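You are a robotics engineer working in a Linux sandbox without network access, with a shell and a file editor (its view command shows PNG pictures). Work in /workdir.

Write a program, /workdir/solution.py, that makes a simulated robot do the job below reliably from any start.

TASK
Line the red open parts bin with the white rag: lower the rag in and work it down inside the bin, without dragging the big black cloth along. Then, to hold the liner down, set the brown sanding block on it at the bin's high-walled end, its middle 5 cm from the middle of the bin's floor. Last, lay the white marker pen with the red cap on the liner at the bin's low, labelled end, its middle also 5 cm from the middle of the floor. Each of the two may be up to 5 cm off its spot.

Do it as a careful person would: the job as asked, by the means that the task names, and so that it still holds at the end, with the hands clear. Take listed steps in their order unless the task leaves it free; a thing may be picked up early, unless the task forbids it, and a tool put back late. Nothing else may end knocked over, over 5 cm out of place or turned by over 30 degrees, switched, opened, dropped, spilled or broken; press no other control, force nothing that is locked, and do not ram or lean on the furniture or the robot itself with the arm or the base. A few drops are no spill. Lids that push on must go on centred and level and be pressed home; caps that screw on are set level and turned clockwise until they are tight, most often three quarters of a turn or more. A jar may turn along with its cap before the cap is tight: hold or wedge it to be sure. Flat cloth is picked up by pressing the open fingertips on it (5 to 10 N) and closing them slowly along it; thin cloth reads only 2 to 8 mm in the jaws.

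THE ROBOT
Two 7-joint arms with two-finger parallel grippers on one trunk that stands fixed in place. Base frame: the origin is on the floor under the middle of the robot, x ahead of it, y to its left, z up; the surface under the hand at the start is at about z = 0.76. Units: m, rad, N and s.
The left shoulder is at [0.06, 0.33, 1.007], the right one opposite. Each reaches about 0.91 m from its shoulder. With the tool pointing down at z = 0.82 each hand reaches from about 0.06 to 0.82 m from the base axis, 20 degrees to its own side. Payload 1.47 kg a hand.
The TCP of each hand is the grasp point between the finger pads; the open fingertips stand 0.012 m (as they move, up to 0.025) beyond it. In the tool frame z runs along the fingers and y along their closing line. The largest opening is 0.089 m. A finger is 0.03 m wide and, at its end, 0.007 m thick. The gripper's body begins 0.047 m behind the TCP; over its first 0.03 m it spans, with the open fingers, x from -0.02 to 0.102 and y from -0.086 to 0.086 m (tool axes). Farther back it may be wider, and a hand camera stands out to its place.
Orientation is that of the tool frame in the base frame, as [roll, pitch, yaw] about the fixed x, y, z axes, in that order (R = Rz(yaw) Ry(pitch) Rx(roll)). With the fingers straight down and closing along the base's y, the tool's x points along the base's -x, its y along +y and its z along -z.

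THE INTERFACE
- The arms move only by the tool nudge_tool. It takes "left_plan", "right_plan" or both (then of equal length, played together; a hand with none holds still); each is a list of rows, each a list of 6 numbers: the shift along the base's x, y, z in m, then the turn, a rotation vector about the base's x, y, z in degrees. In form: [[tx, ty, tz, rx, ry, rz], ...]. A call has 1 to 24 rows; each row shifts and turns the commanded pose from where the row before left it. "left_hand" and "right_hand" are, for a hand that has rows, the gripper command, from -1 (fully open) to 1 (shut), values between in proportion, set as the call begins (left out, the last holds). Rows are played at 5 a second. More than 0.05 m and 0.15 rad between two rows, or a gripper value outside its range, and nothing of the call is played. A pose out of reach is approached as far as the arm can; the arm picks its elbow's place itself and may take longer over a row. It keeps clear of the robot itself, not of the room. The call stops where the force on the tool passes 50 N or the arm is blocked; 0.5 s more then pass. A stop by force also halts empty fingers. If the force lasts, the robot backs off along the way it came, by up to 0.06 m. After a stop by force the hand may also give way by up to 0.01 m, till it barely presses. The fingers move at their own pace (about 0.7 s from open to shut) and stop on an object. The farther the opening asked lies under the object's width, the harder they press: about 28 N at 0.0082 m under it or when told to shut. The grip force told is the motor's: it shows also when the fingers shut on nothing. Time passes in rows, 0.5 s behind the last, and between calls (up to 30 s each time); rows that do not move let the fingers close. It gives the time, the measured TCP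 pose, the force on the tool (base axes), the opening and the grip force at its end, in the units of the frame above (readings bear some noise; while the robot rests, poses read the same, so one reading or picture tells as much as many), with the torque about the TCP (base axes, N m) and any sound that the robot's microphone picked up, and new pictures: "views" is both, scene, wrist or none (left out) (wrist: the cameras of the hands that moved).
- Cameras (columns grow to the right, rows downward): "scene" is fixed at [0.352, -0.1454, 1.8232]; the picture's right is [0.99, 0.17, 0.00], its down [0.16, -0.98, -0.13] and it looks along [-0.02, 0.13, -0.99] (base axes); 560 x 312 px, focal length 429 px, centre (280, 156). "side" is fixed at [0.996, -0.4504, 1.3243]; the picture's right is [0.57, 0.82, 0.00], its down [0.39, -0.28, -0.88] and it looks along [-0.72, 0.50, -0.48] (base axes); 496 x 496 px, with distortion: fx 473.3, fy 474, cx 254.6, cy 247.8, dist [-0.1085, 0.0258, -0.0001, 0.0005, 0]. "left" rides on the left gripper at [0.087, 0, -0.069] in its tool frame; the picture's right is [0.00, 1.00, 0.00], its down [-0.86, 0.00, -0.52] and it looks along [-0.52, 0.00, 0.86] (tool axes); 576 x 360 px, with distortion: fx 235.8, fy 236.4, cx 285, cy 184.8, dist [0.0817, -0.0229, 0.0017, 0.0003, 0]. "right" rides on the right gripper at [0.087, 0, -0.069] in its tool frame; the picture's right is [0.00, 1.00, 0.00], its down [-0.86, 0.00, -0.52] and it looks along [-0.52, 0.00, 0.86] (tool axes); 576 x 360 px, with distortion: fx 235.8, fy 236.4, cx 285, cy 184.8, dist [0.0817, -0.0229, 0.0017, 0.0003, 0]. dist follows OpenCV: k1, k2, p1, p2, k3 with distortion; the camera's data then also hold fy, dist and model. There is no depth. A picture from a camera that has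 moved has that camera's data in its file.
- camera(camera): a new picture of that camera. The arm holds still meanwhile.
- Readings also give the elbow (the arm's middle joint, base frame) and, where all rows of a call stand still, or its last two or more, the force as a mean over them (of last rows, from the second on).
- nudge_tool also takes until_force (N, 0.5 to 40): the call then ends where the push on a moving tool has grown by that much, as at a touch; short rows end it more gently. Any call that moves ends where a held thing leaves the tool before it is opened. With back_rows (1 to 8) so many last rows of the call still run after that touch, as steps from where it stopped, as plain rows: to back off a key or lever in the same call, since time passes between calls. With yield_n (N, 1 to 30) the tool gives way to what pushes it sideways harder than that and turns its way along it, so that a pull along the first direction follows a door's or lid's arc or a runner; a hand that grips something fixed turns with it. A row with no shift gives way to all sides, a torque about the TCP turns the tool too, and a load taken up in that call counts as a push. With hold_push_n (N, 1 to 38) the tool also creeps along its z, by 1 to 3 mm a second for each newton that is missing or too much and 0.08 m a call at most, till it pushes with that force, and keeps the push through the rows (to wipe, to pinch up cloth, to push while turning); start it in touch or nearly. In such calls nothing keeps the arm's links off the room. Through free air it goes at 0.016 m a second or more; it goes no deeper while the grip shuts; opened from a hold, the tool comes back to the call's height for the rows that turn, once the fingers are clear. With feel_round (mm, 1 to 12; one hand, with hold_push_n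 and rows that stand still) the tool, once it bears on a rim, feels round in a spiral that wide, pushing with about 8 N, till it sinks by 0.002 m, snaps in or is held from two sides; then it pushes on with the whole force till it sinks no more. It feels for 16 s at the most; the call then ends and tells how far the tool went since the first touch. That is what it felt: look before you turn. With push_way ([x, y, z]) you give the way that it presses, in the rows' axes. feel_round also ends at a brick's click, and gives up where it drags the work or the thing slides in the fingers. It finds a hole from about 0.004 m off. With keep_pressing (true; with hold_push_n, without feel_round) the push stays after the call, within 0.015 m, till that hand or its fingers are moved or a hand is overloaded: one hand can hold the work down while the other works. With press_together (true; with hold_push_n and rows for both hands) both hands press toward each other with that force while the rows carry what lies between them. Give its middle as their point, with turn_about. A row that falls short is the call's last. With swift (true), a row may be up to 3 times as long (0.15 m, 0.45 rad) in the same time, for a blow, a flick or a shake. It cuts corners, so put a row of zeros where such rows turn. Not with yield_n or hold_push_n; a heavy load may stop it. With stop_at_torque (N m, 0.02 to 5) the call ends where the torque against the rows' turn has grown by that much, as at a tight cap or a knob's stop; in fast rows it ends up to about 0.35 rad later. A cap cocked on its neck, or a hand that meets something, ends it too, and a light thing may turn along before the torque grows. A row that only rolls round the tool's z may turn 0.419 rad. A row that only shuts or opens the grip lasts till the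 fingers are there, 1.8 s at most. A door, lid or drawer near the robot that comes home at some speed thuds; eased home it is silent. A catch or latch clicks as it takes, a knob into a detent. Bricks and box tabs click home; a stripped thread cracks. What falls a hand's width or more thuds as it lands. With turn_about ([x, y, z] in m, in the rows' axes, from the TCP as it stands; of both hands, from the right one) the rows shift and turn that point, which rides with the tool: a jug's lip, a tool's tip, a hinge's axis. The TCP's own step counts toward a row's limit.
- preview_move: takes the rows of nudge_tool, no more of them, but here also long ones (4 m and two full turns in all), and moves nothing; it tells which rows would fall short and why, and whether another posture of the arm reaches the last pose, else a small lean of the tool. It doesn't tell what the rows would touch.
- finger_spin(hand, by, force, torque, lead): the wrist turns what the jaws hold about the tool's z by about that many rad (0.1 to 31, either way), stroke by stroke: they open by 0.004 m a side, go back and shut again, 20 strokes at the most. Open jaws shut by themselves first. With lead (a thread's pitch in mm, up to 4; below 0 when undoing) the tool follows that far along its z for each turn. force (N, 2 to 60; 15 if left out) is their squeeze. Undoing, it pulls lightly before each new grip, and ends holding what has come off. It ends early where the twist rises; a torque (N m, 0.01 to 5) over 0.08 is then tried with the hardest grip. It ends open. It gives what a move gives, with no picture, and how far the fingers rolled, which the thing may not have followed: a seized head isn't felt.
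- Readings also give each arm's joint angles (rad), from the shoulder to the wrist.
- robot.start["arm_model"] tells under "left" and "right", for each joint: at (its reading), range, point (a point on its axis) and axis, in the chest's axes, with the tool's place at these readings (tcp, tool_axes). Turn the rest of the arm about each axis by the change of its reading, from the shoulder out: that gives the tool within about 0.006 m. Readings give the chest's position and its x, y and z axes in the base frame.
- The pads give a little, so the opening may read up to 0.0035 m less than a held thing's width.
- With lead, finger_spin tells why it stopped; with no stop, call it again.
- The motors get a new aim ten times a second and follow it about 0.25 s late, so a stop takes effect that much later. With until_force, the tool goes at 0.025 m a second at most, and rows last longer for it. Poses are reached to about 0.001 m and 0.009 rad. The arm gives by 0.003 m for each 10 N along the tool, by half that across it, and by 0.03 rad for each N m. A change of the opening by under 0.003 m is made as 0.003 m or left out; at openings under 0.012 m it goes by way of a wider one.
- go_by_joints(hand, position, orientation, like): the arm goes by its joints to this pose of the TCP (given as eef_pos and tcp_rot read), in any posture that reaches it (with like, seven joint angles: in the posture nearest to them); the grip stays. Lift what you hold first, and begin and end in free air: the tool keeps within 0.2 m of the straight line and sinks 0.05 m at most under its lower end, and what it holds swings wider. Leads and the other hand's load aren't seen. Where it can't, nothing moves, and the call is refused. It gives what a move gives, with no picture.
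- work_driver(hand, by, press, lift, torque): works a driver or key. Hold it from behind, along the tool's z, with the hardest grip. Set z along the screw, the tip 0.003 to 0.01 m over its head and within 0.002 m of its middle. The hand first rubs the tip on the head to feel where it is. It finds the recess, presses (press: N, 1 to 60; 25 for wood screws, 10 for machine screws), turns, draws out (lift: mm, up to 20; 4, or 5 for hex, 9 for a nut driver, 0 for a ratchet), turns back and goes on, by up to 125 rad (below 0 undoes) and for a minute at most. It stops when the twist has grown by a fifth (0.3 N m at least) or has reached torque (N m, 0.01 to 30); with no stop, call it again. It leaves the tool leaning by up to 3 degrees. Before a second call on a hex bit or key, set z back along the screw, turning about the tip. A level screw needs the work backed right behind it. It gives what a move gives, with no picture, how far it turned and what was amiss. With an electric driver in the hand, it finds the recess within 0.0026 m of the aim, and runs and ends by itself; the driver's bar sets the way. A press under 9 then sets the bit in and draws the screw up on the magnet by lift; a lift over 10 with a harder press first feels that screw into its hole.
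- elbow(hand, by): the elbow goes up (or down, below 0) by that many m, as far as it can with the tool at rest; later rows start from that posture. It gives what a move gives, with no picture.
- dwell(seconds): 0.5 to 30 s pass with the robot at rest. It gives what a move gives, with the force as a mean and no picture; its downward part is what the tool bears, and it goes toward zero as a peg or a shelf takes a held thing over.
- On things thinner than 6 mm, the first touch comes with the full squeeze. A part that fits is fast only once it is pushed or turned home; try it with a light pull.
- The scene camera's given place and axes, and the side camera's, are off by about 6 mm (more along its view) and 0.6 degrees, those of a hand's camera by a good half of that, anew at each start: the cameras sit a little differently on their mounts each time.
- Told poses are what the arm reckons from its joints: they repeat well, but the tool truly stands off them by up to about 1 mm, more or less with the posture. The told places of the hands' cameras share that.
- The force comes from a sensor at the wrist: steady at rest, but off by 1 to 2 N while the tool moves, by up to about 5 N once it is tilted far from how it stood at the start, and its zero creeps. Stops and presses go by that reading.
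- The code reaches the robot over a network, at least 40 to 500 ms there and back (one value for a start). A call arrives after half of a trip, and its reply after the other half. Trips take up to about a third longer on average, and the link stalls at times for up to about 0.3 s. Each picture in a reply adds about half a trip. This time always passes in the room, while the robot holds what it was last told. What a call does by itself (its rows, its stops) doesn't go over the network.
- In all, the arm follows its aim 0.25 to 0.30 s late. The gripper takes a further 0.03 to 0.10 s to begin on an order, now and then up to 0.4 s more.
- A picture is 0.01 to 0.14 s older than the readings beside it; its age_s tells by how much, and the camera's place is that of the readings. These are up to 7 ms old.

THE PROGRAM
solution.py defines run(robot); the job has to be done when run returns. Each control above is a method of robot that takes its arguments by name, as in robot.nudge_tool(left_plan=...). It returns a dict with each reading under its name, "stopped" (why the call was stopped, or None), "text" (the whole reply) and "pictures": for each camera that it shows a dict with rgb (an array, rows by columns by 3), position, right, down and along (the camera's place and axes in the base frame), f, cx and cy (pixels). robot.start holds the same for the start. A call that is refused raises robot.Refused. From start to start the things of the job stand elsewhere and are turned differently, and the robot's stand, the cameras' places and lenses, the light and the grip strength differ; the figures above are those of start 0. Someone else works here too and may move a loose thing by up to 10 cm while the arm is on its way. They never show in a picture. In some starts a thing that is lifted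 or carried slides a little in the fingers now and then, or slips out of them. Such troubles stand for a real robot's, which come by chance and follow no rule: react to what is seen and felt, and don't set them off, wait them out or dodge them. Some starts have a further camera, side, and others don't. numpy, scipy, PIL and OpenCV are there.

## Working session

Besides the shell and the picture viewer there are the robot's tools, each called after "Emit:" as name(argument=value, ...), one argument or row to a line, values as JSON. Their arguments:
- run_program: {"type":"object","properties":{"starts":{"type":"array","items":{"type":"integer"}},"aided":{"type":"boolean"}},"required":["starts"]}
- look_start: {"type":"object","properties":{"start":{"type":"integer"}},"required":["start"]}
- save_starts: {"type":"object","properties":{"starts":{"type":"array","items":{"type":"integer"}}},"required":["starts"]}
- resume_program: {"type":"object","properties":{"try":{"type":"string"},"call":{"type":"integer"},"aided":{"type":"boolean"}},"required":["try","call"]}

Start 0 reads:
time_s: 0.0
left_eef_pos: [0.3767, 0.1078, 1.1875]
left_tcp_rot: [-3.141, 0.0, -3.142]
left_contact_force: [0.0, 0.0, 0.0]
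left_moment: [0.0, 0.0, 0.0]
left_finger_gap: 0.0889
left_gripper_force: 0.0
left_joint angles: [0.798, -0.232, -0.15, 1.642, -0.035, 1.73, -2.496]
left_elbow: [0.0541, 0.347, 1.3041]
right_eef_pos: [0.3477, -0.1807, 1.1068]
right_tcp_rot: [3.141, 0.0, -3.141]
right_contact_force: [0.0, 0.0, 0.0]
right_moment: [0.0, 0.0, 0.0]
right_finger_gap: 0.0889
right_gripper_force: 0.0
right_joint angles: [1.08, -0.576, -0.419, 2.108, -0.223, 1.567, -2.417]
right_elbow: [0.0229, -0.4449, 1.279]
chest position: [-0.0, 0.0, 1.0069]
chest axes: [[1.0, -0.0002, 0.0], [0.0002, 1.0, 0.0], [0.0, 0.0, 1.0]]
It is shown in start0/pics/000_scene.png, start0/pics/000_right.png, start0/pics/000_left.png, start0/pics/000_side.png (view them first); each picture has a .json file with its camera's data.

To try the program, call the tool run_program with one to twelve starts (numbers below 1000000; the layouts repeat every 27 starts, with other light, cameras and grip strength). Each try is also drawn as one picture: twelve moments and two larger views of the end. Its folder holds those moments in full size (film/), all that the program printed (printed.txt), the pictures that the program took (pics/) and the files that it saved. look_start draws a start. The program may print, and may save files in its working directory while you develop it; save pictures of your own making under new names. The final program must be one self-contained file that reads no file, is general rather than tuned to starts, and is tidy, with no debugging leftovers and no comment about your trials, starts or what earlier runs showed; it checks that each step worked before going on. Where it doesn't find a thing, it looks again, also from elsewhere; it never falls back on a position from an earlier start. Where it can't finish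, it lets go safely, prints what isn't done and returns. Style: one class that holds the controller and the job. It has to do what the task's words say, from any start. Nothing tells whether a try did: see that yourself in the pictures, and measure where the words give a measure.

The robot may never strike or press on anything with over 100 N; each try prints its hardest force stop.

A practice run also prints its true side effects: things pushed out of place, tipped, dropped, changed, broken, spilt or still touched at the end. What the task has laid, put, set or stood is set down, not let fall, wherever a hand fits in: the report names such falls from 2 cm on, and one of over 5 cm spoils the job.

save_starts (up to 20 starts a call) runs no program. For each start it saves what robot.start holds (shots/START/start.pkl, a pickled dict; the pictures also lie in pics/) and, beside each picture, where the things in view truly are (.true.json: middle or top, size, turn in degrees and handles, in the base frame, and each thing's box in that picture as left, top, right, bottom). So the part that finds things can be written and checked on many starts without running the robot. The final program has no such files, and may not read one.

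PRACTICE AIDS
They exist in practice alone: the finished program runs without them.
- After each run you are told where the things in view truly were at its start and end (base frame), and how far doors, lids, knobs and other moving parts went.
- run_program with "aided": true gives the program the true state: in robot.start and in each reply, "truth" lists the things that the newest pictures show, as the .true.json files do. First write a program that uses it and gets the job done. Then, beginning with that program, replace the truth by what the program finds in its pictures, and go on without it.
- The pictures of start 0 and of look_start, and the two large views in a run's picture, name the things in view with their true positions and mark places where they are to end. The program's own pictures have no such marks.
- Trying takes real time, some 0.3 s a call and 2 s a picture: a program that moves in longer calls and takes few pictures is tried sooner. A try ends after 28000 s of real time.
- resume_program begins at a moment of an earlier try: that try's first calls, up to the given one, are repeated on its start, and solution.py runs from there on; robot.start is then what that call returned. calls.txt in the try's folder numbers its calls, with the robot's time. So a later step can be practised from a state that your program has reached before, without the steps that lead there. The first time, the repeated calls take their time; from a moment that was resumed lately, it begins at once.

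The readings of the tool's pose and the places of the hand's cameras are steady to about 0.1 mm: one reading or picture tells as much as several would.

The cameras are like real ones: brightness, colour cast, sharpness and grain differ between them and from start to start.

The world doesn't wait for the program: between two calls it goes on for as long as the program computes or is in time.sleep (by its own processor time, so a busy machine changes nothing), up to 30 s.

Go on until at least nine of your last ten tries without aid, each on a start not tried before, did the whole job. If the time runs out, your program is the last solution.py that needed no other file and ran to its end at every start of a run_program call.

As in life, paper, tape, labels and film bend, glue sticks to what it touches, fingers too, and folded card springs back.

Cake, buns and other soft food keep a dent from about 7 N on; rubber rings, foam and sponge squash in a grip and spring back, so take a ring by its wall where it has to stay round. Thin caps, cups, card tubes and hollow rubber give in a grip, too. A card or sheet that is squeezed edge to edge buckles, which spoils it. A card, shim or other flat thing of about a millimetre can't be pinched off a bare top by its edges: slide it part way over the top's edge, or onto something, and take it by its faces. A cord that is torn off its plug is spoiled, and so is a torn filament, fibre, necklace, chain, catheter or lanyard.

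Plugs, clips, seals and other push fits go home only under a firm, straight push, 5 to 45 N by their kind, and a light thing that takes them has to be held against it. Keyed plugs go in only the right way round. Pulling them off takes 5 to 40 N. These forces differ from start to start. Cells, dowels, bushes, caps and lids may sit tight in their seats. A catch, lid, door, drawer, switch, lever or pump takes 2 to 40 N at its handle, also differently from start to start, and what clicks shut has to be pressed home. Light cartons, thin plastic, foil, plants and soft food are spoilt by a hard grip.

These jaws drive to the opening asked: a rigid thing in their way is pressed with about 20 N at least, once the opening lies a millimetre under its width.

```bash
cd /workdir && ls -laR . | head -50 && cat start0/pics/*.json | head -150
```

```text
.:
total 16
drwxr-xr-x  4 agent agent 4096 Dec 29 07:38 .
drwxr-xr-x 22 root  root  4096 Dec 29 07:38 ..
drwxr-xr-x  2 agent agent 4096 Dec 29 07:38 pics
drwxr-xr-x  3 agent agent 4096 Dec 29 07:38 start0

./pics:
total 8
drwxr-xr-x 2 agent agent 4096 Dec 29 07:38 .
drwxr-xr-x 4 agent agent 4096 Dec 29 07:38 ..

./start0:
total 12
drwxr-xr-x 3 agent agent 4096 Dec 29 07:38 .
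drwxr-xr-x 4 agent agent 4096 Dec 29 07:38 ..
drwxr-xr-x 2 agent agent 4096 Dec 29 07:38 pics

./start0/pics:
total 1212
drwxr-xr-x 2 agent agent   4096 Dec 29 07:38 .
drwxr-xr-x 3 agent agent   4096 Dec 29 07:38 ..
-rw-r--r-- 1 agent agent    271 Jan  1  1970 000_left.json
-rw-r--r-- 1 agent agent 300560 Jan  1  1970 000_left.png
-rw-r--r-- 1 agent agent    274 Jan  1  1970 000_right.json
-rw-r--r-- 1 agent agent 306773 Jan  1  1970 000_right.png
-rw-r--r-- 1 agent agent    196 Jan  1  1970 000_scene.json
-rw-r--r-- 1 agent agent 286690 Jan  1  1970 000_scene.png
-rw-r--r-- 1 agent agent    275 Jan  1  1970 000_side.json
-rw-r--r-- 1 agent agent 316422 Jan  1  1970 000_side.png
{"position": [0.2901, 0.1075, 1.2568], "right": [0.0013, 1.0, 0.0], "down": [0.8562, -0.0011, 0.5166], "along": [0.5166, -0.0006, -0.8562], "f": 235.8, "cx": 285.0, "cy": 184.8, "fy": 236.4, "dist": [0.0817, -0.0229, 0.0017, 0.0003, 0], "model": "radial", "age_s": 0.024}{"position": [0.261, -0.1803, 1.1754], "right": [0.0014, 1.0, -0.0006], "down": [0.8559, -0.001, 0.5172], "along": [0.5172, -0.0012, -0.8559], "f": 235.8, "cx": 285.0, "cy": 184.8, "fy": 236.4, "dist": [0.0817, -0.0229, 0.0017, 0.0003, 0], "model": "radial", "age_s": 0.026}{"position": [0.352, -0.1454, 1.8232], "right": [0.9862, 0.1657, 0.0], "down": [0.1643, -0.978, -0.1282], "along": [-0.0212, 0.1264, -0.9917], "f": 428.6, "cx": 280.0, "cy": 156.0, "age_s": 0.028}{"position": [0.996, -0.4504, 1.3243], "right": [0.574, 0.8189, 0.0], "down": [0.3948, -0.2767, -0.8761], "along": [-0.7174, 0.5029, -0.4821], "f": 473.3, "cx": 254.6, "cy": 247.8, "fy": 474.0, "dist": [-0.1085, 0.0258, -0.0001, 0.0005, 0], "model": "radial", "age_s": 0.041}
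```

View /workdir/start0/pics/000_scene.png

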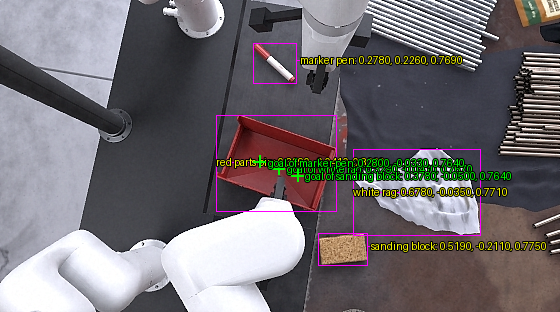

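View /workdir/start0/pics/000_right.png

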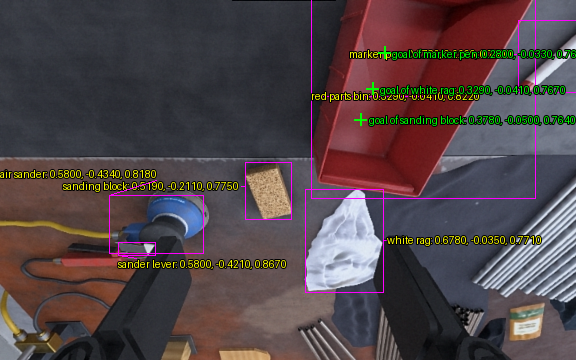

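View /workdir/start0/pics/000_left.png

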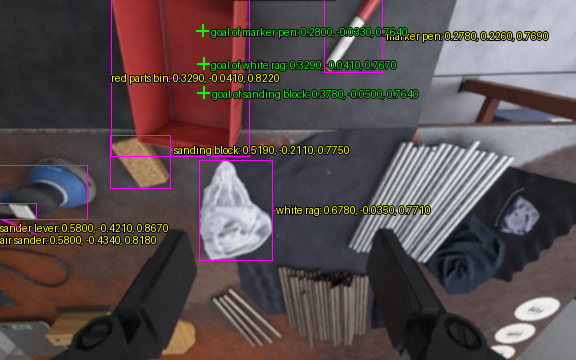

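View /workdir/start0/pics/000_side.png

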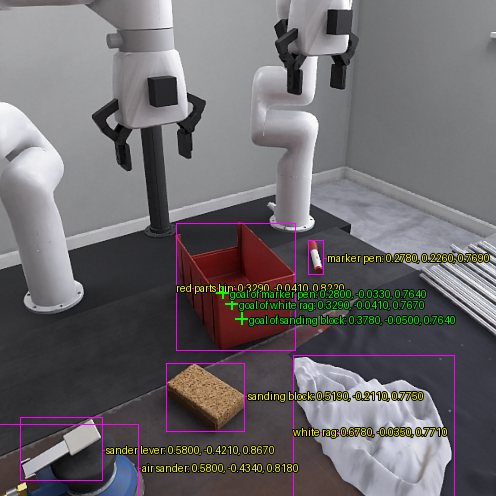

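Emit:
save_starts(
  starts=[0,1,2,3,4,5,6,7,8,9,10,11,12,13,14,15,16,17,18,19],
)

```text
shots/0: start.pkl, pics/000_scene.true.json, pics/000_right.true.json, pics/000_left.true.json, pics/000_side.true.json
shots/1: start.pkl, pics/000_scene.true.json, pics/000_right.true.json, pics/000_left.true.json, pics/000_side.true.json
shots/2: start.pkl, pics/000_scene.true.json, pics/000_right.true.json, pics/000_left.true.json, pics/000_side.true.json
shots/3: start.pkl, pics/000_scene.true.json, pics/000_right.true.json, pics/000_left.true.json, pics/000_side.true.json
shots/4: start.pkl, pics/000_scene.true.json, pics/000_right.true.json, pics/000_left.true.json, pics/000_side.true.json
shots/5: start.pkl, pics/000_scene.true.json, pics/000_right.true.json, pics/000_left.true.json, pics/000_side.true.json
shots/6: start.pkl, pics/000_scene.true.json, pics/000_right.true.json, pics/000_left.true.json, pics/000_side.true.json
shots/7: start.pkl, pics/000_scene.true.json, pics/000_right.true.json, pics/000_left.true.json, pics/000_side.true.json
shots/8: start.pkl, pics/000_scene.true.json, pics/000_right.true.json, pics/000_left.true.json, pics/000_side.true.json
shots/9: start.pkl, pics/000_scene.true.json, pics/000_right.true.json, pics/000_left.true.json, pics/000_side.true.json
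shots/10: start.pkl, pics/000_scene.true.json, pics/000_right.true.json, pics/000_left.true.json, pics/000_side.true.json
shots/11: start.pkl, pics/000_scene.true.json, pics/000_right.true.json, pics/000_left.true.json, pics/000_side.true.json
shots/12: start.pkl, pics/000_scene.true.json, pics/000_right.true.json, pics/000_left.true.json, pics/000_side.true.json
shots/13: start.pkl, pics/000_scene.true.json, pics/000_right.true.json, pics/000_left.true.json, pics/000_side.true.json
shots/14: start.pkl, pics/000_scene.true.json, pics/000_right.true.json, pics/000_left.true.json, pics/000_side.true.json
shots/15: start.pkl, pics/000_scene.true.json, pics/000_right.true.json, pics/000_left.true.json, pics/000_side.true.json
shots/16: start.pkl, pics/000_scene.true.json, pics/000_right.true.json, pics/000_left.true.json, pics/000_side.true.json
shots/17: start.pkl, pics/000_scene.true.json, pics/000_right.true.json, pics/000_left.true.json, pics/000_side.true.json
shots/18: start.pkl, pics/000_scene.true.json, pics/000_right.true.json, pics/000_left.true.json, pics/000_side.true.json
shots/19: start.pkl, pics/000_scene.true.json, pics/000_right.true.json, pics/000_left.true.json, pics/000_side.true.json
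```

```bash
cd /workdir && nproc && free -g && python3 -V && python3 -c "import cv2, numpy, scipy; print(cv2.__version__, numpy.__version__, scipy.__version__)"; pip list 2>/dev/null
```

```text
2
               total        used        free      shared  buff/cache   available
Mem:               3           0           3           0           0           3
Swap:              0           0           0
Python 3.13.15
4.12.0 2.3.5 1.16.1
```

Emit:
save_starts(
  starts=[20,21,22,23,24,25,26,27,28,29,30,31,32,33,34,35,36,37,38,39],
)

```text
shots/20: start.pkl, pics/000_scene.true.json, pics/000_right.true.json, pics/000_left.true.json, pics/000_side.true.json
shots/21: start.pkl, pics/000_scene.true.json, pics/000_right.true.json, pics/000_left.true.json, pics/000_side.true.json
shots/22: start.pkl, pics/000_scene.true.json, pics/000_right.true.json, pics/000_left.true.json, pics/000_side.true.json
shots/23: start.pkl, pics/000_scene.true.json, pics/000_right.true.json, pics/000_left.true.json, pics/000_side.true.json
shots/24: start.pkl, pics/000_scene.true.json, pics/000_right.true.json, pics/000_left.true.json, pics/000_side.true.json
shots/25: start.pkl, pics/000_scene.true.json, pics/000_right.true.json, pics/000_left.true.json, pics/000_side.true.json
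shots/26: start.pkl, pics/000_scene.true.json, pics/000_right.true.json, pics/000_left.true.json, pics/000_side.true.json
shots/27: start.pkl, pics/000_scene.true.json, pics/000_right.true.json, pics/000_left.true.json, pics/000_side.true.json
shots/28: start.pkl, pics/000_scene.true.json, pics/000_right.true.json, pics/000_left.true.json, pics/000_side.true.json
shots/29: start.pkl, pics/000_scene.true.json, pics/000_right.true.json, pics/000_left.true.json, pics/000_side.true.json
shots/30: start.pkl, pics/000_scene.true.json, pics/000_right.true.json, pics/000_left.true.json, pics/000_side.true.json
shots/31: start.pkl, pics/000_scene.true.json, pics/000_right.true.json, pics/000_left.true.json, pics/000_side.true.json
shots/32: start.pkl, pics/000_scene.true.json, pics/000_right.true.json, pics/000_left.true.json, pics/000_side.true.json
shots/33: start.pkl, pics/000_scene.true.json, pics/000_right.true.json, pics/000_left.true.json, pics/000_side.true.json
shots/34: start.pkl, pics/000_scene.true.json, pics/000_right.true.json, pics/000_left.true.json, pics/000_side.true.json
shots/35: start.pkl, pics/000_scene.true.json, pics/000_right.true.json, pics/000_left.true.json, pics/000_side.true.json
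shots/36: start.pkl, pics/000_scene.true.json, pics/000_right.true.json, pics/000_left.true.json, pics/000_side.true.json
shots/37: start.pkl, pics/000_scene.true.json, pics/000_right.true.json, pics/000_left.true.json, pics/000_side.true.json
shots/38: start.pkl, pics/000_scene.true.json, pics/000_right.true.json, pics/000_left.true.json, pics/000_side.true.json
shots/39: start.pkl, pics/000_scene.true.json, pics/000_right.true.json, pics/000_left.true.json, pics/000_side.true.json
```

```bash
cd /workdir && ls shots/0 shots/0/pics && cat shots/0/pics/000_scene.true.json; echo; cat shots/0/pics/000_right.true.json; echo; python3 -c "
import pickle
d=pickle.load(open('shots/0/start.pkl','rb'))
for k,v in d.items():
    if k=='pictures':
        for c,p in v.items(): print(c,{a:(b if a!='rgb' else b.shape) for a,b in p.items()})
    else: print(k,v)
"
```

```text
shots/0:
pics
start.pkl

shots/0/pics:
000_left.json
000_left.png
000_left.true.json
000_right.json
000_right.png
000_right.true.json
000_scene.json
000_scene.png
000_scene.true.json
000_side.json
000_side.png
000_side.true.json
{"time_s": 0.0, "things": [{"name": "white rag", "centre": [0.678, -0.035, 0.771], "corners": [[0.852, -0.116, 0.761], [0.788, 0.036, 0.763], [0.527, -0.022, 0.762], [0.545, -0.055, 0.761]], "top_z": 0.785, "own_corners": [[0.521, -0.034, 0.762], [0.6, -0.093, 0.761], [0.852, -0.116, 0.761], [0.735, 0.069, 0.761]], "lies_open": 0.9, "box": [353, 149, 480, 235]}, {"name": "red parts bin", "centre": [0.329, -0.041, 0.822], "size": [0.15, 0.235, 0.125], "yaw": -100.0, "tilt": 0, "foot_top_z": [0.76, 0.885], "handles": [[0.216, -0.022, 0.825]], "box": [216, 115, 336, 211]}, {"name": "sanding block", "centre": [0.519, -0.211, 0.775], "size": [0.11, 0.062, 0.03], "yaw": 15.0, "tilt": 0, "foot_top_z":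 [0.76, 0.79], "box": [318, 233, 367, 265]}, {"name": "reject bin", "top": [0.329, -0.041, 0.764], "size": [0.136, 0.221], "yaw": -100.0}, {"name": "marker pen", "centre": [0.278, 0.226, 0.769], "size": [0.135, 0.02, 0.018], "yaw": 146.0, "tilt": 0, "foot_top_z": [0.76, 0.778], "box": [253, 43, 296, 83]}, {"name": "sander lever", "centre": [0.58, -0.421, 0.867], "moves": "turns", "axis": [-1.0, 0.0, 0.0], "pivot": [0.58, -0.472, 0.857], "now": -11.0, "shut_open": [-11.0, 1.0]}, {"name": "air sander", "centre": [0.58, -0.434, 0.818], "size": [0.159, 0.111, 0.084], "yaw": -90.0, "tilt": 0, "foot_top_z": [0.776, 0.86]}]}
{"time_s": 0.0, "things": [{"name": "white rag", "centre": [0.678, -0.035, 0.771], "corners": [[0.852, -0.116, 0.761], [0.788, 0.036, 0.763], [0.527, -0.022, 0.762], [0.545, -0.055, 0.761]], "top_z": 0.785, "own_corners": [[0.521, -0.034, 0.762], [0.6, -0.093, 0.761], [0.852, -0.116, 0.761], [0.735, 0.069, 0.761]], "lies_open": 0.9, "box": [305, 189, 383, 292]}, {"name": "red parts bin", "centre": [0.329, -0.041, 0.822], "size": [0.15, 0.235, 0.125], "yaw": -100.0, "tilt": 0, "foot_top_z": [0.76, 0.885], "handles": [[0.216, -0.022, 0.825]], "box": [311, -5, 535, 198]}, {"name": "sanding block", "centre": [0.519, -0.211, 0.775], "size": [0.11, 0.062, 0.03], "yaw": 15.0, "tilt": 0, "foot_top_z": [0.76, 0.79], "box": [245, 162, 291, 219]}, {"name": "reject bin", "top": [0.329, -0.041, 0.764], "size": [0.136, 0.221], "yaw": -100.0}, {"name": "marker pen", "centre": [0.278, 0.226, 0.769], "size": [0.135, 0.02, 0.018], "yaw": 146.0, "tilt": 0, "foot_top_z": [0.76, 0.778], "box": [518, 20, 591, 92]}, {"name": "sander lever", "centre": [0.58, -0.421, 0.867], "moves": "turns", "axis": [-1.0, 0.0, 0.0], "pivot": [0.58, -0.472, 0.857], "now": -11.0, "shut_open": [-11.0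, 1.0], "box": [118, 242, 155, 255]}, {"name": "air sander", "centre": [0.58, -0.434, 0.818], "size": [0.159, 0.111, 0.084], "yaw": -90.0, "tilt": 0, "foot_top_z": [0.776, 0.86], "box": [109, 195, 203, 253]}]}
stopped None
text time_s: 0.0
left_eef_pos: [0.3767, 0.1078, 1.1875]
left_tcp_rot: [-3.141, 0.0, -3.142]
left_contact_force: [0.0, 0.0, 0.0]
left_moment: [0.0, 0.0, 0.0]
left_finger_gap: 0.0889
left_gripper_force: 0.0
left_joint angles: [0.798, -0.232, -0.15, 1.642, -0.035, 1.73, -2.496]
left_elbow: [0.0541, 0.347, 1.3041]
right_eef_pos: [0.3477, -0.1807, 1.1068]
right_tcp_rot: [3.141, 0.0, -3.141]
right_contact_force: [0.0, 0.0, 0.0]
right_moment: [0.0, 0.0, 0.0]
right_finger_gap: 0.0889
right_gripper_force: 0.0
right_joint angles: [1.08, -0.576, -0.419, 2.108, -0.223, 1.567, -2.417]
right_elbow: [0.0229, -0.4449, 1.279]
chest position: [-0.0, 0.0, 1.0069]
chest axes: [[1.0, -0.0002, 0.0], [0.0002, 1.0, 0.0], [0.0, 0.0, 1.0]]
time_s 0.0
left_eef_pos [0.3767, 0.1078, 1.1875]
left_tcp_rot [-3.141, 0.0, -3.142]
left_contact_force [0.0, 0.0, 0.0]
left_moment [0.0, 0.0, 0.0]
left_finger_gap 0.0889
left_gripper_force 0.0
left_joint angles [0.798, -0.232, -0.15, 1.642, -0.035, 1.73, -2.496]
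left_elbow [0.0541, 0.347, 1.3041]
right_eef_pos [0.3477, -0.1807, 1.1068]
right_tcp_rot [3.141, 0.0, -3.141]
right_contact_force [0.0, 0.0, 0.0]
right_moment [0.0, 0.0, 0.0]
right_finger_gap 0.0889
right_gripper_force 0.0
right_joint angles [1.08, -0.576, -0.419, 2.108, -0.223, 1.567, -2.417]
right_elbow [0.0229, -0.4449, 1.279]
chest position [-0.0, 0.0, 1.0069]
chest axes [[1.0, -0.0002, 0.0], [0.0002, 1.0, 0.0], [0.0, 0.0, 1.0]]
scene {'position': array([ 0.352 , -0.1454,  1.8232]), 'right': array([0.9862, 0.1657, 0.    ]), 'down': array([ 0.1643, -0.978 , -0.1282]), 'along': array([-0.0212,  0.1264, -0.9917]), 'f': 428.6, 'cx': 280.0, 'cy': 156.0, 'age_s': 0.028, 'rgb': (312, 560, 3)}
right {'position': array([ 0.261 , -0.1803,  1.1754]), 'right': array([ 1.4e-03,  1.0e+00, -6.0e-04]), 'down': array([ 0.8559, -0.001 ,  0.5172]), 'along': array([ 0.5172, -0.0012, -0.8559]), 'f': 235.8, 'cx': 285.0, 'cy': 184.8, 'fy': 236.4, 'dist': array([ 0.0817, -0.0229,  0.0017,  0.0003,  0.    ]), 'model': 'radial', 'age_s': 0.026, 'rgb': (360, 576, 3)}
left {'position': array([0.2901, 0.1075, 1.2568]), 'right': array([0.0013, 1.    , 0.    ]), 'down': array([ 0.8562, -0.0011,  0.5166]), 'along': array([ 5.166e-01, -6.000e-04, -8.562e-01]), 'f': 235.8, 'cx': 285.0, 'cy': 184.8, 'fy': 236.4, 'dist': array([ 0.0817, -0.0229,  0.0017,  0.0003,  0.    ]), 'model': 'radial', 'age_s': 0.024, 'rgb': (360, 576, 3)}
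side {'position': array([ 0.996 , -0.4504,  1.3243]), 'right': array([0.574 , 0.8189, 0.    ]), 'down': array([ 0.3948, -0.2767, -0.8761]), 'along': array([-0.7174,  0.5029, -0.4821]), 'f': 473.3, 'cx': 254.6, 'cy': 247.8, 'fy': 474.0, 'dist': array([-1.085e-01,  2.580e-02, -1.000e-04,  5.000e-04,  0.000e+00]), 'model': 'radial', 'age_s': 0.041, 'rgb': (496, 496, 3)}
arm_model {'left': {'at': [0.79796, -0.23178, -0.15045, 1.64235, -0.03526, 1.72892, -2.49565], 'range': [[-3.05433, 3.05433], [-2.02458, 2.05949], [-3.05433, 3.05433], [-0.05236, 3.15905], [-3.05433, 3.05433], [-1.65806, 3.10669], [-3.05433, 3.05433]], 'point': [[0.06, 0.33, 0.0], [0.06, 0.33, 0.0], [0.013, 0.3782, 0.2852], [0.0539, 0.3475, 0.2971], [0.3159, 0.1533, 0.4273], [0.3159, 0.1533, 0.4273], [0.3766, 0.1076, 0.3302]], 'axis': [[0.0, 0.0, -1.0], [0.7159, 0.6982, 0.0], [0.1603, -0.1644, -0.9733], [0.606, 0.7947, -0.0344], [-0.7886, 0.5946, -0.1568], [0.602, 0.7985, 0.0004], [0.0004, -0.0007, 1.0]], 'slides': [False, False, False, False, False, False, False], 'tcp': [0.3765, 0.1077, 0.1804], 'tool_axes': [[-1.0, 0.0001, 0.0004], [0.0001, 1.0, 0.0007], [-0.0004, 0.0007, -1.0]]}, 'right': {'at': [1.08106, -0.57578, -0.41836, 2.10906, -0.22323, 1.56783, -2.41676], 'range': [[-3.05433, 3.05433], [-2.02458, 2.05949], [-3.05433, 3.05433], [-0.05236, 3.15905], [-3.05433, 3.05433], [-1.65806, 3.10669], [-3.05433, 3.05433]], 'point': [[0.06, -0.33, 0.0], [0.06, -0.33, 0.0], [-0.0151, -0.4708, 0.2457], [0.0227, -0.4453, 0.2719], [0.2906, -0.231, 0.3465], [0.2906, -0.231, 0.3465], [0.3476, -0.1806, 0.2496]], 'axis': [[0.0, 0.0, 1.0], [-0.8824, 0.4704, 0.0], [-0.2562, -0.4805, 0.8387], [-0.6461, 0.7305, 0.2212], [0.7487, 0.6629, -0.0027], [-0.6629, 0.7487, -0.0002], [0.0003, 0.0, -1.0]], 'slides': [False, False, False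, False, False, False, False], 'tcp': [0.3476, -0.1806, 0.0998], 'tool_axes': [[-1.0, 0.0001, -0.0003], [0.0001, 1.0, 0.0], [0.0003, 0.0, -1.0]]}}
```

```bash
cd /workdir && mkdir -p dev && cat > dev/summ.py <<'E'
import json,glob,pickle,sys
import numpy as np
for s in range(int(sys.argv[1]),int(sys.argv[2])):
    T={}
    for f in glob.glob(f'shots/{s}/pics/*.true.json'):
        for t in json.load(open(f))['things']: T[t['name']]=t
    d=pickle.load(open(f'shots/{s}/start.pkl','rb'))
    def g(n):
        t=T.get(n)
        if not t: return '-'
        return f"{t['centre']} y{t.get('yaw')} "
    print(s,'rag',T['white rag']['centre'],T['white rag']['top_z'],'bin',g('red parts bin'),'blk',g('sanding block'),'pen',g('marker pen'), [k for k in ('scene','side','left','right') if k in d], [k for k in T if k not in('white rag','red parts bin','sanding block','marker pen','reject bin','sander lever','air sander')])
    print('    ',d['left_eef_pos'],d['right_eef_pos'],d['chest position'],d['scene']['position'],d['scene']['f'],d['scene']['rgb'].shape, T['red parts bin']['size'],T['sanding block']['size'],T['marker pen']['size'], g('air sander'))
E
python3 dev/summ.py 0 40
```

```text
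0 rag [0.678, -0.035, 0.771] 0.785 bin [0.329, -0.041, 0.822] y-100.0  blk [0.519, -0.211, 0.775] y15.0  pen [0.278, 0.226, 0.769] y146.0  [] []Traceback (most recent call last):
  File "/workdir/dev/summ.py", line 13, in <module>
    print('    ',d['left_eef_pos'],d['right_eef_pos'],d['chest position'],d['scene']['position'],d['scene']['f'],d['scene']['rgb'].shape, T['red parts bin']['size'],T['sanding block']['size'],T['marker pen']['size'], g('air sander'))
                                                                          ~^^^^^^^^^
KeyError: 'scene'
```

```bash
cd /workdir && sed -i "s/d\['scene'\]/d['pictures']['scene']/g; s/if k in d\]/if k in d['pictures']]/" dev/summ.py && python3 dev/summ.py 0 40
```

```text
0 rag [0.678, -0.035, 0.771] 0.785 bin [0.329, -0.041, 0.822] y-100.0  blk [0.519, -0.211, 0.775] y15.0  pen [0.278, 0.226, 0.769] y146.0  ['scene', 'side', 'left', 'right'] []
     [0.3767, 0.1078, 1.1875] [0.3477, -0.1807, 1.1068] [-0.0, 0.0, 1.0069] [ 0.352  -0.1454  1.8232] 428.6 (312, 560, 3) [0.15, 0.235, 0.125] [0.11, 0.062, 0.03] [0.135, 0.02, 0.018] [0.58, -0.434, 0.818] y-90.0 
1 rag [0.728, -0.085, 0.771] 0.785 bin [0.409, -0.095, 0.822] y-159.0  blk [0.447, -0.414, 0.775] y24.0  pen [0.3, 0.176, 0.769] y150.0  ['scene', 'side', 'left', 'right'] ['sanded steel tube']
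     [0.5059, 0.0808, 1.1152] [0.3388, -0.1954, 1.1298] [-0.0001, 0.0001, 1.007] [ 0.6905 -0.3194  1.8343] 348.7 (312, 560, 3) [0.15, 0.235, 0.125] [0.11, 0.062, 0.03] [0.135, 0.02, 0.018] -
2 rag [0.728, -0.035, 0.771] 0.785 bin [0.414, 0.066, 0.822] y-18.0  blk [0.456, -0.193, 0.775] y7.0  pen [0.446, 0.3, 0.769] y-93.0  ['scene', 'side', 'left', 'right'] []
     [0.3594, 0.1561, 1.2042] [0.3642, -0.144, 1.1301] [0.0001, -0.0002, 1.0071] [6.6590e-01 1.4000e-03 1.7891e+00] 308.6 (312, 560, 3) [0.15, 0.235, 0.125] [0.11, 0.062, 0.03] [0.135, 0.02, 0.018] -
3 rag [0.728, -0.035, 0.771] 0.785 bin [0.394, -0.058, 0.822] y-79.0  blk [0.432, -0.225, 0.775] y-157.0  pen [0.29, 0.161, 0.769] y67.0  ['scene', 'side', 'left', 'right'] []
     [0.3821, 0.0876, 1.1057] [0.3509, -0.1743, 1.176] [0.0001, -0.0, 1.0069] [0.6862 0.1656 2.1339] 428.6 (312, 560, 3) [0.15, 0.235, 0.125] [0.11, 0.062, 0.03] [0.135, 0.02, 0.018] -
4 rag [0.678, -0.085, 0.771] 0.785 bin [0.261, -0.077, 0.822] y-177.0  blk [0.372, -0.309, 0.775] y-22.0  pen [0.339, 0.182, 0.769] y105.0  ['scene', 'side', 'left', 'right'] []
     [0.3838, 0.0759, 1.119] [0.3063, -0.2434, 1.2] [-0.0002, 0.0001, 1.0071] [0.2463 0.1029 1.8213] 372.9 (312, 560, 3) [0.15, 0.235, 0.125] [0.11, 0.062, 0.03] [0.135, 0.02, 0.018] -
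5 rag [0.728, -0.035, 0.771] 0.785 bin [0.382, -0.05, 0.822] y-106.0  blk [0.629, -0.283, 0.775] y-23.0  pen [0.4, 0.119, 0.769] y13.0  ['scene', 'side', 'left', 'right'] []
     [0.3719, 0.1233, 1.1195] [0.3462, -0.1836, 1.1366] [-0.0, 0.0002, 1.007] [ 0.6628 -0.0303  1.8099] 318.9 (312, 560, 3) [0.15, 0.235, 0.125] [0.11, 0.062, 0.03] [0.135, 0.02, 0.018] -
6 rag [0.778, -0.035, 0.771] 0.785 bin [0.421, -0.033, 0.822] y81.0  blk [0.448, -0.329, 0.775] y174.0  pen [0.412, 0.231, 0.769] y-87.0  ['scene', 'side', 'left', 'right'] []
     [0.3601, 0.1533, 1.1772] [0.3401, -0.1946, 1.1716] [0.0, -0.0001, 1.007] [ 0.4894 -0.0958  1.8358] 332.0 (312, 560, 3) [0.15, 0.235, 0.125] [0.11, 0.062, 0.03] [0.135, 0.02, 0.018] -
7 rag [0.678, 0.015, 0.771] 0.785 bin [0.348, 0.018, 0.822] y-111.0  blk [0.58, -0.19, 0.775] y-34.0  pen [0.329, 0.208, 0.769] y9.0  ['scene', 'side', 'left', 'right'] []
     [0.3572, 0.1605, 1.1035] [0.3661, -0.1389, 1.1046] [-0.0, 0.0001, 1.0069] [ 0.6828 -0.1523  1.7733] 304.5 (312, 560, 3) [0.15, 0.235, 0.125] [0.11, 0.062, 0.03] [0.135, 0.02, 0.018] [0.58, -0.384, 0.818] y-90.0 
8 rag [0.678, -0.035, 0.771] 0.785 bin [0.277, -0.014, 0.822] y3.0  blk [0.327, -0.377, 0.775] y40.0  pen [0.254, 0.206, 0.769] y175.0  ['scene', 'side', 'left', 'right'] []
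     [0.3763, 0.1082, 1.1232] [0.3363, -0.2016, 1.154] [-0.0, -0.0002, 1.007] [ 0.4376 -0.1973  1.858 ] 299.8 (312, 560, 3) [0.15, 0.235, 0.125] [0.11, 0.062, 0.03] [0.135, 0.02, 0.018] -
9 rag [0.778, 0.015, 0.771] 0.785 bin [0.371, 0.0, 0.822] y179.0  blk [0.684, -0.203, 0.775] y-67.0  pen [0.442, 0.289, 0.769] y46.0  ['scene', 'side', 'left', 'right'] []
     [0.3577, 0.1586, 1.1463] [0.3591, -0.1566, 1.1224] [0.0001, 0.0, 1.0069] [0.8551 0.1269 2.1727] 424.1 (312, 560, 3) [0.15, 0.235, 0.125] [0.11, 0.062, 0.03] [0.135, 0.02, 0.018] -
10 rag [0.778, -0.085, 0.771] 0.785 bin [0.452, -0.1, 0.822] y169.0  blk [0.49, -0.408, 0.775] y-147.0  pen [0.421, 0.145, 0.769] y-147.0  ['scene', 'side', 'left', 'right'] []
     [0.3787, 0.0991, 1.102] [0.3409, -0.1923, 1.1555] [-0.0001, -0.0001, 1.007] [ 0.5248 -0.2098  1.8454] 320.9 (312, 560, 3) [0.15, 0.235, 0.125] [0.11, 0.062, 0.03] [0.135, 0.02, 0.018] -
11 rag [0.728, -0.035, 0.771] 0.785 bin [0.397, 0.092, 0.822] y2.0  blk [0.549, -0.236, 0.775] y20.0  pen [0.463, 0.301, 0.769] y-85.0  ['scene', 'side', 'left', 'right'] []
     [0.3283, 0.2133, 1.2042] [0.3642, -0.1438, 1.1337] [0.0001, -0.0001, 1.0067] [ 0.6043 -0.1898  1.8034] 320.4 (312, 560, 3) [0.15, 0.235, 0.125] [0.11, 0.062, 0.03] [0.135, 0.02, 0.018] -
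12 rag [0.728, -0.035, 0.771] 0.785 bin [0.326, -0.002, 0.822] y-87.0  blk [0.44, -0.198, 0.775] y69.0  pen [0.29, 0.186, 0.769] y-28.0  ['scene', 'side', 'left', 'right'] []
     [0.3607, 0.1525, 1.136] [0.3646, -0.1436, 1.1002] [0.0001, -0.0, 1.0071] [ 0.6328 -0.1181  1.8176] 300.1 (312, 560, 3) [0.15, 0.235, 0.125] [0.11, 0.062, 0.03] [0.135, 0.02, 0.018] -
13 rag [0.728, 0.015, 0.771] 0.785 bin [0.311, 0.038, 0.822] y23.0  blk [0.416, -0.194, 0.775] y51.0  pen [0.37, 0.311, 0.769] y117.0  ['scene', 'side', 'left', 'right'] []
     [0.3548, 0.1656, 1.1535] [0.378, -0.1042, 1.1523] [-0.0001, -0.0001, 1.007] [0.2226 0.2276 1.8186] 428.6 (312, 560, 3) [0.15, 0.235, 0.125] [0.11, 0.062, 0.03] [0.135, 0.02, 0.018] -
14 rag [0.778, 0.015, 0.771] 0.785 bin [0.452, 0.032, 0.822] y-71.0  blk [0.477, -0.159, 0.775] y84.0  pen [0.379, 0.34, 0.769] y-113.0  ['scene', 'side', 'left', 'right'] []
     [0.3562, 0.1616, 1.0969] [0.3632, -0.1466, 1.1008] [0.0001, 0.0001, 1.0074] [0.6126 0.2916 1.8007] 373.6 (312, 560, 3) [0.15, 0.235, 0.125] [0.11, 0.062, 0.03] [0.135, 0.02, 0.018] -
15 rag [0.678, -0.085, 0.771] 0.785 bin [0.352, -0.118, 0.822] y-175.0  blk [0.38, -0.364, 0.775] y56.0  pen [0.214, 0.101, 0.769] y46.0  ['scene', 'side', 'left', 'right'] ['sander pad']
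     [0.3882, 0.0488, 1.0759] [0.3595, -0.2912, 1.1207] [0.0001, 0.0, 1.0071] [ 0.4618 -0.2709  1.8585] 393.1 (312, 560, 3) [0.15, 0.235, 0.125] [0.11, 0.062, 0.03] [0.135, 0.02, 0.018] [0.58, -0.484, 0.818] y-90.0 
16 rag [0.678, -0.085, 0.771] 0.785 bin [0.291, -0.059, 0.822] y62.0  blk [0.498, -0.244, 0.775] y112.0  pen [0.238, 0.191, 0.769] y80.0  ['scene', 'side', 'left', 'right'] []
     [0.3732, 0.1192, 1.1752] [0.3392, -0.1949, 1.1798] [0.0001, -0.0002, 1.007] [0.2596 0.1328 1.8322] 376.5 (312, 560, 3) [0.15, 0.235, 0.125] [0.11, 0.062, 0.03] [0.135, 0.02, 0.018] -
17 rag [0.728, -0.035, 0.771] 0.785 bin [0.404, -0.046, 0.822] y-138.0  blk [0.437, -0.279, 0.775] y-71.0  pen [0.333, 0.122, 0.769] y2.0  ['scene', 'side', 'left', 'right'] []
     [0.3706, 0.1253, 1.1987] [0.332, -0.2072, 1.1673] [0.0001, -0.0001, 1.007] [ 0.5614 -0.2487  1.8   ] 394.9 (312, 560, 3) [0.15, 0.235, 0.125] [0.11, 0.062, 0.03] [0.135, 0.02, 0.018] -
18 rag [0.728, -0.035, 0.771] 0.785 bin [0.327, -0.006, 0.822] y79.0  blk [0.346, -0.328, 0.775] y48.0  pen [0.257, 0.219, 0.769] y100.0  ['scene', 'side', 'left', 'right'] []
     [0.3643, 0.144, 1.1346] [0.3514, -0.1738, 1.1139] [-0.0, 0.0, 1.0069] [ 0.0317 -0.0402  2.1587] 428.6 (312, 560, 3) [0.15, 0.235, 0.125] [0.11, 0.062, 0.03] [0.135, 0.02, 0.018] -
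19 rag [0.728, -0.085, 0.771] 0.785 bin [0.363, -0.071, 0.822] y-111.0  blk [0.658, -0.256, 0.775] y130.0  pen [0.356, 0.193, 0.769] y68.0  ['scene', 'side', 'left', 'right'] []
     [0.3823, 0.0854, 1.1117] [0.3265, -0.2163, 1.1966] [-0.0002, 0.0, 1.0069] [ 0.5556 -0.2661  1.8569] 338.9 (312, 560, 3) [0.15, 0.235, 0.125] [0.11, 0.062, 0.03] [0.135, 0.02, 0.018] -
20 rag [0.728, 0.015, 0.771] 0.785 bin [0.384, 0.134, 0.822] y-161.0  blk [0.547, -0.207, 0.775] y146.0  pen [0.427, 0.371, 0.769] y-148.0  ['scene', 'side', 'left', 'right'] []
     [0.3111, 0.237, 1.1973] [0.3864, -0.0614, 1.111] [-0.0001, 0.0001, 1.0072] [ 0.5814 -0.1334  2.1875] 428.6 (312, 560, 3) [0.15, 0.235, 0.125] [0.11, 0.062, 0.03] [0.135, 0.02, 0.018] -
21 rag [0.728, -0.035, 0.771] 0.785 bin [0.348, -0.014, 0.822] y-31.0  blk [0.636, -0.25, 0.775] y160.0  pen [0.327, 0.233, 0.769] y77.0  ['scene', 'side', 'left', 'right'] []
     [0.376, 0.1095, 1.1506] [0.3601, -0.1526, 1.124] [-0.0001, 0.0, 1.007] [ 0.25   -0.16    1.8641] 413.1 (312, 560, 3) [0.15, 0.235, 0.125] [0.11, 0.062, 0.03] [0.135, 0.02, 0.018] -
22 rag [0.728, -0.085, 0.771] 0.785 bin [0.34, -0.042, 0.822] y-17.0  blk [0.393, -0.384, 0.775] y67.0  pen [0.288, 0.169, 0.769] y-9.0  ['scene', 'side', 'left', 'right'] []
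     [0.3819, 0.0867, 1.1294] [0.3892, -0.2488, 1.1002] [0.0002, -0.0001, 1.007] [ 0.1463 -0.0841  1.8222] 373.3 (312, 560, 3) [0.15, 0.235, 0.125] [0.11, 0.062, 0.03] [0.135, 0.02, 0.018] [0.63, -0.484, 0.818] y-90.0 
23 rag [0.778, -0.035, 0.771] 0.785 bin [0.41, -0.006, 0.822] y-100.0  blk [0.503, -0.198, 0.775] y13.0  pen [0.359, 0.191, 0.769] y100.0  ['scene', 'side', 'left', 'right'] []
     [0.3512, 0.1735, 1.1449] [0.3716, -0.1232, 1.1889] [-0.0, -0.0, 1.007] [0.5441 0.0424 1.8404] 342.1 (312, 560, 3) [0.15, 0.235, 0.125] [0.11, 0.062, 0.03] [0.135, 0.02, 0.018] -
24 rag [0.678, -0.035, 0.771] 0.785 bin [0.341, 0.095, 0.822] y48.0  blk [0.515, -0.211, 0.775] y179.0  pen [0.233, 0.316, 0.769] y81.0  ['scene', 'side', 'left', 'right'] ['sanded steel tube']
     [0.3899, 0.2495, 1.1003] [0.3783, -0.1016, 1.153] [0.0001, 0.0, 1.007] [ 0.556  -0.0634  1.8225] 306.1 (312, 560, 3) [0.15, 0.235, 0.125] [0.11, 0.062, 0.03] [0.135, 0.02, 0.018] -
25 rag [0.778, -0.085, 0.771] 0.785 bin [0.47, -0.056, 0.822] y6.0  blk [0.664, -0.251, 0.775] y89.0  pen [0.314, 0.224, 0.769] y65.0  ['scene', 'side', 'left', 'right'] []
     [0.3742, 0.1154, 1.1159] [0.3496, -0.176, 1.1339] [0.0, 0.0001, 1.0072] [0.7034 0.2002 1.8203] 428.6 (312, 560, 3) [0.15, 0.235, 0.125] [0.11, 0.062, 0.03] [0.135, 0.02, 0.018] -
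26 rag [0.728, 0.015, 0.771] 0.785 bin [0.304, 0.107, 0.822] y0.0  blk [0.37, -0.123, 0.775] y-29.0  pen [0.378, 0.348, 0.769] y-135.0  ['scene', 'side', 'left', 'right'] []
     [0.3028, 0.2475, 1.1861] [0.3889, -0.0402, 1.1917] [0.0, 0.0001, 1.007] [0.5513 0.0501 2.1942] 405.4 (312, 560, 3) [0.15, 0.235, 0.125] [0.11, 0.062, 0.03] [0.135, 0.02, 0.018] -
27 rag [0.678, -0.035, 0.771] 0.785 bin [0.329, -0.041, 0.822] y-100.0  blk [0.519, -0.211, 0.775] y15.0  pen [0.278, 0.226, 0.769] y146.0  ['scene', 'side', 'left', 'right'] []
     [0.378, 0.1051, 1.1577] [0.3382, -0.1983, 1.1918] [0.0001, 0.0002, 1.0072] [0.249  0.0419 2.181 ] 428.6 (312, 560, 3) [0.15, 0.235, 0.125] [0.11, 0.062, 0.03] [0.135, 0.02, 0.018] -
28 rag [0.728, -0.085, 0.771] 0.785 bin [0.409, -0.095, 0.822] y-159.0  blk [0.447, -0.414, 0.775] y24.0  pen [0.3, 0.176, 0.769] y150.0  ['scene', 'side', 'left', 'right'] []
     [0.3812, 0.0905, 1.0983] [0.3652, -0.2843, 1.1469] [0.0001, 0.0, 1.007] [ 0.6891 -0.2946  1.84  ] 349.2 (312, 560, 3) [0.15, 0.235, 0.125] [0.11, 0.062, 0.03] [0.135, 0.02, 0.018] -
29 rag [0.728, -0.035, 0.771] 0.785 bin [0.414, 0.066, 0.822] y-18.0  blk [0.456, -0.193, 0.775] y7.0  pen [0.446, 0.3, 0.769] y-93.0  ['scene', 'side', 'left', 'right'] []
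     [0.3595, 0.1552, 1.1295] [0.3766, -0.1068, 1.1253] [0.0, 0.0002, 1.007] [ 0.7399 -0.0576  1.758 ] 303.3 (312, 560, 3) [0.15, 0.235, 0.125] [0.11, 0.062, 0.03] [0.135, 0.02, 0.018] -
30 rag [0.728, -0.035, 0.771] 0.785 bin [0.394, -0.058, 0.822] y-79.0  blk [0.432, -0.225, 0.775] y-157.0  pen [0.29, 0.161, 0.769] y67.0  ['scene', 'side', 'left', 'right'] []
     [0.3754, 0.1107, 1.2044] [0.3369, -0.1997, 1.2046] [0.0, -0.0, 1.0069] [ 0.6723 -0.1362  1.7833] 313.3 (312, 560, 3) [0.15, 0.235, 0.125] [0.11, 0.062, 0.03] [0.135, 0.02, 0.018] -
31 rag [0.678, -0.085, 0.771] 0.785 bin [0.261, -0.077, 0.822] y-177.0  blk [0.372, -0.309, 0.775] y-22.0  pen [0.339, 0.182, 0.769] y105.0  ['scene', 'side', 'left', 'right'] []
     [0.3774, 0.1031, 1.103] [0.3267, -0.2164, 1.1407] [-0.0, 0.0, 1.0069] [0.1838 0.177  1.7927] 428.6 (312, 560, 3) [0.15, 0.235, 0.125] [0.11, 0.062, 0.03] [0.135, 0.02, 0.018] -
32 rag [0.728, -0.035, 0.771] 0.785 bin [0.382, -0.05, 0.822] y-106.0  blk [0.629, -0.283, 0.775] y-23.0  pen [0.4, 0.119, 0.769] y13.0  ['scene', 'side', 'left', 'right'] []
     [0.3734, 0.1187, 1.1955] [0.3505, -0.1745, 1.2056] [-0.0001, 0.0001, 1.007] [ 0.6512 -0.1206  1.8154] 309.9 (312, 560, 3) [0.15, 0.235, 0.125] [0.11, 0.062, 0.03] [0.135, 0.02, 0.018] -
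33 rag [0.778, -0.035, 0.771] 0.785 bin [0.421, -0.033, 0.822] y81.0  blk [0.448, -0.329, 0.775] y174.0  pen [0.412, 0.231, 0.769] y-87.0  ['scene', 'side', 'left', 'right'] []
     [0.3705, 0.1273, 1.1372] [0.4182, -0.2589, 1.1477] [0.0, 0.0002, 1.0069] [0.7121 0.0274 1.7988] 310.4 (312, 560, 3) [0.15, 0.235, 0.125] [0.11, 0.062, 0.03] [0.135, 0.02, 0.018] -
34 rag [0.678, 0.015, 0.771] 0.785 bin [0.348, 0.018, 0.822] y-111.0  blk [0.58, -0.19, 0.775] y-34.0  pen [0.329, 0.208, 0.769] y9.0  ['scene', 'side', 'left', 'right'] []
     [0.3386, 0.1964, 1.1995] [0.3533, -0.1683, 1.1228] [-0.0001, -0.0001, 1.0069] [0.2885 0.0033 1.8382] 346.2 (312, 560, 3) [0.15, 0.235, 0.125] [0.11, 0.062, 0.03] [0.135, 0.02, 0.018] [0.58, -0.384, 0.818] y-90.0 
35 rag [0.678, -0.035, 0.771] 0.785 bin [0.277, -0.014, 0.822] y3.0  blk [0.327, -0.377, 0.775] y40.0  pen [0.254, 0.206, 0.769] y175.0  ['scene', 'side', 'left', 'right'] []
     [0.3705, 0.1267, 1.1077] [0.3309, -0.2089, 1.1675] [0.0, -0.0002, 1.0069] [ 0.3882 -0.1938  1.8612] 332.8 (312, 560, 3) [0.15, 0.235, 0.125] [0.11, 0.062, 0.03] [0.135, 0.02, 0.018] -
36 rag [0.778, 0.015, 0.771] 0.785 bin [0.371, 0.0, 0.822] y179.0  blk [0.684, -0.203, 0.775] y-67.0  pen [0.442, 0.289, 0.769] y46.0  ['scene', 'side', 'left', 'right'] []
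     [0.3575, 0.1588, 1.1826] [0.3774, -0.1066, 1.1132] [-0.0001, 0.0, 1.007] [ 0.7263 -0.0423  1.8459] 303.7 (312, 560, 3) [0.15, 0.235, 0.125] [0.11, 0.062, 0.03] [0.135, 0.02, 0.018] -
37 rag [0.778, -0.085, 0.771] 0.785 bin [0.452, -0.1, 0.822] y169.0  blk [0.49, -0.408, 0.775] y-147.0  pen [0.421, 0.145, 0.769] y-147.0  ['scene', 'side', 'left', 'right'] []
     [0.379, 0.1003, 1.1717] [0.3402, -0.1941, 1.1718] [-0.0001, 0.0001, 1.0071] [0.5941 0.1021 1.8096] 428.6 (312, 560, 3) [0.15, 0.235, 0.125] [0.11, 0.062, 0.03] [0.135, 0.02, 0.018] -
38 rag [0.728, -0.035, 0.771] 0.785 bin [0.397, 0.092, 0.822] y2.0  blk [0.549, -0.236, 0.775] y20.0  pen [0.463, 0.301, 0.769] y-85.0  ['scene', 'side', 'left', 'right'] []
     [0.3532, 0.1683, 1.1806] [0.3764, -0.1077, 1.1499] [-0.0, 0.0, 1.007] [ 0.4835 -0.0701  1.8418] 291.4 (312, 560, 3) [0.15, 0.235, 0.125] [0.11, 0.062, 0.03] [0.135, 0.02, 0.018] -
39 rag [0.728, -0.035, 0.771] 0.785 bin [0.326, -0.002, 0.822] y-87.0  blk [0.44, -0.198, 0.775] y69.0  pen [0.29, 0.186, 0.769] y-28.0  ['scene', 'side', 'left', 'right'] []
     [0.3496, 0.1769, 1.1017] [0.3547, -0.1668, 1.107] [0.0002, -0.0001, 1.007] [ 0.5155 -0.0902  1.8462] 319.3 (312, 560, 3) [0.15, 0.235, 0.125] [0.11, 0.062, 0.03] [0.135, 0.02, 0.018] -
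```

```bash
cd /workdir && cat > dev/mont.py <<'E'
import pickle,sys,cv2,numpy as np
cam=sys.argv[1]; ss=eval(sys.argv[2]); cols=int(sys.argv[3]); sc=float(sys.argv[4]) if len(sys.argv)>4 else 1
ims=[]
for s in ss:
    d=pickle.load(open(f'shots/{s}/start.pkl','rb'))['pictures']
    if cam not in d: continue
    im=d[cam]['rgb'][:,:,::-1].copy()
    im=cv2.resize(im,None,fx=sc,fy=sc,interpolation=cv2.INTER_CUBIC)
    cv2.putText(im,str(s),(5,20),0,0.7,(0,255,255),2); ims.append(im)
while len(ims)%cols: ims.append(np.zeros_like(ims[0]))
cv2.imwrite('dev/m.png',np.vstack([np.hstack(ims[i:i+cols]) for i in range(0,len(ims),cols)]))
E
python3 dev/mont.py scene "range(15)" 3 && cp dev/m.png dev/m1.png;  python3 dev/mont.py side "range(12)" 4 && cp dev/m.png dev/m2.png
```

```text
(no output)
```

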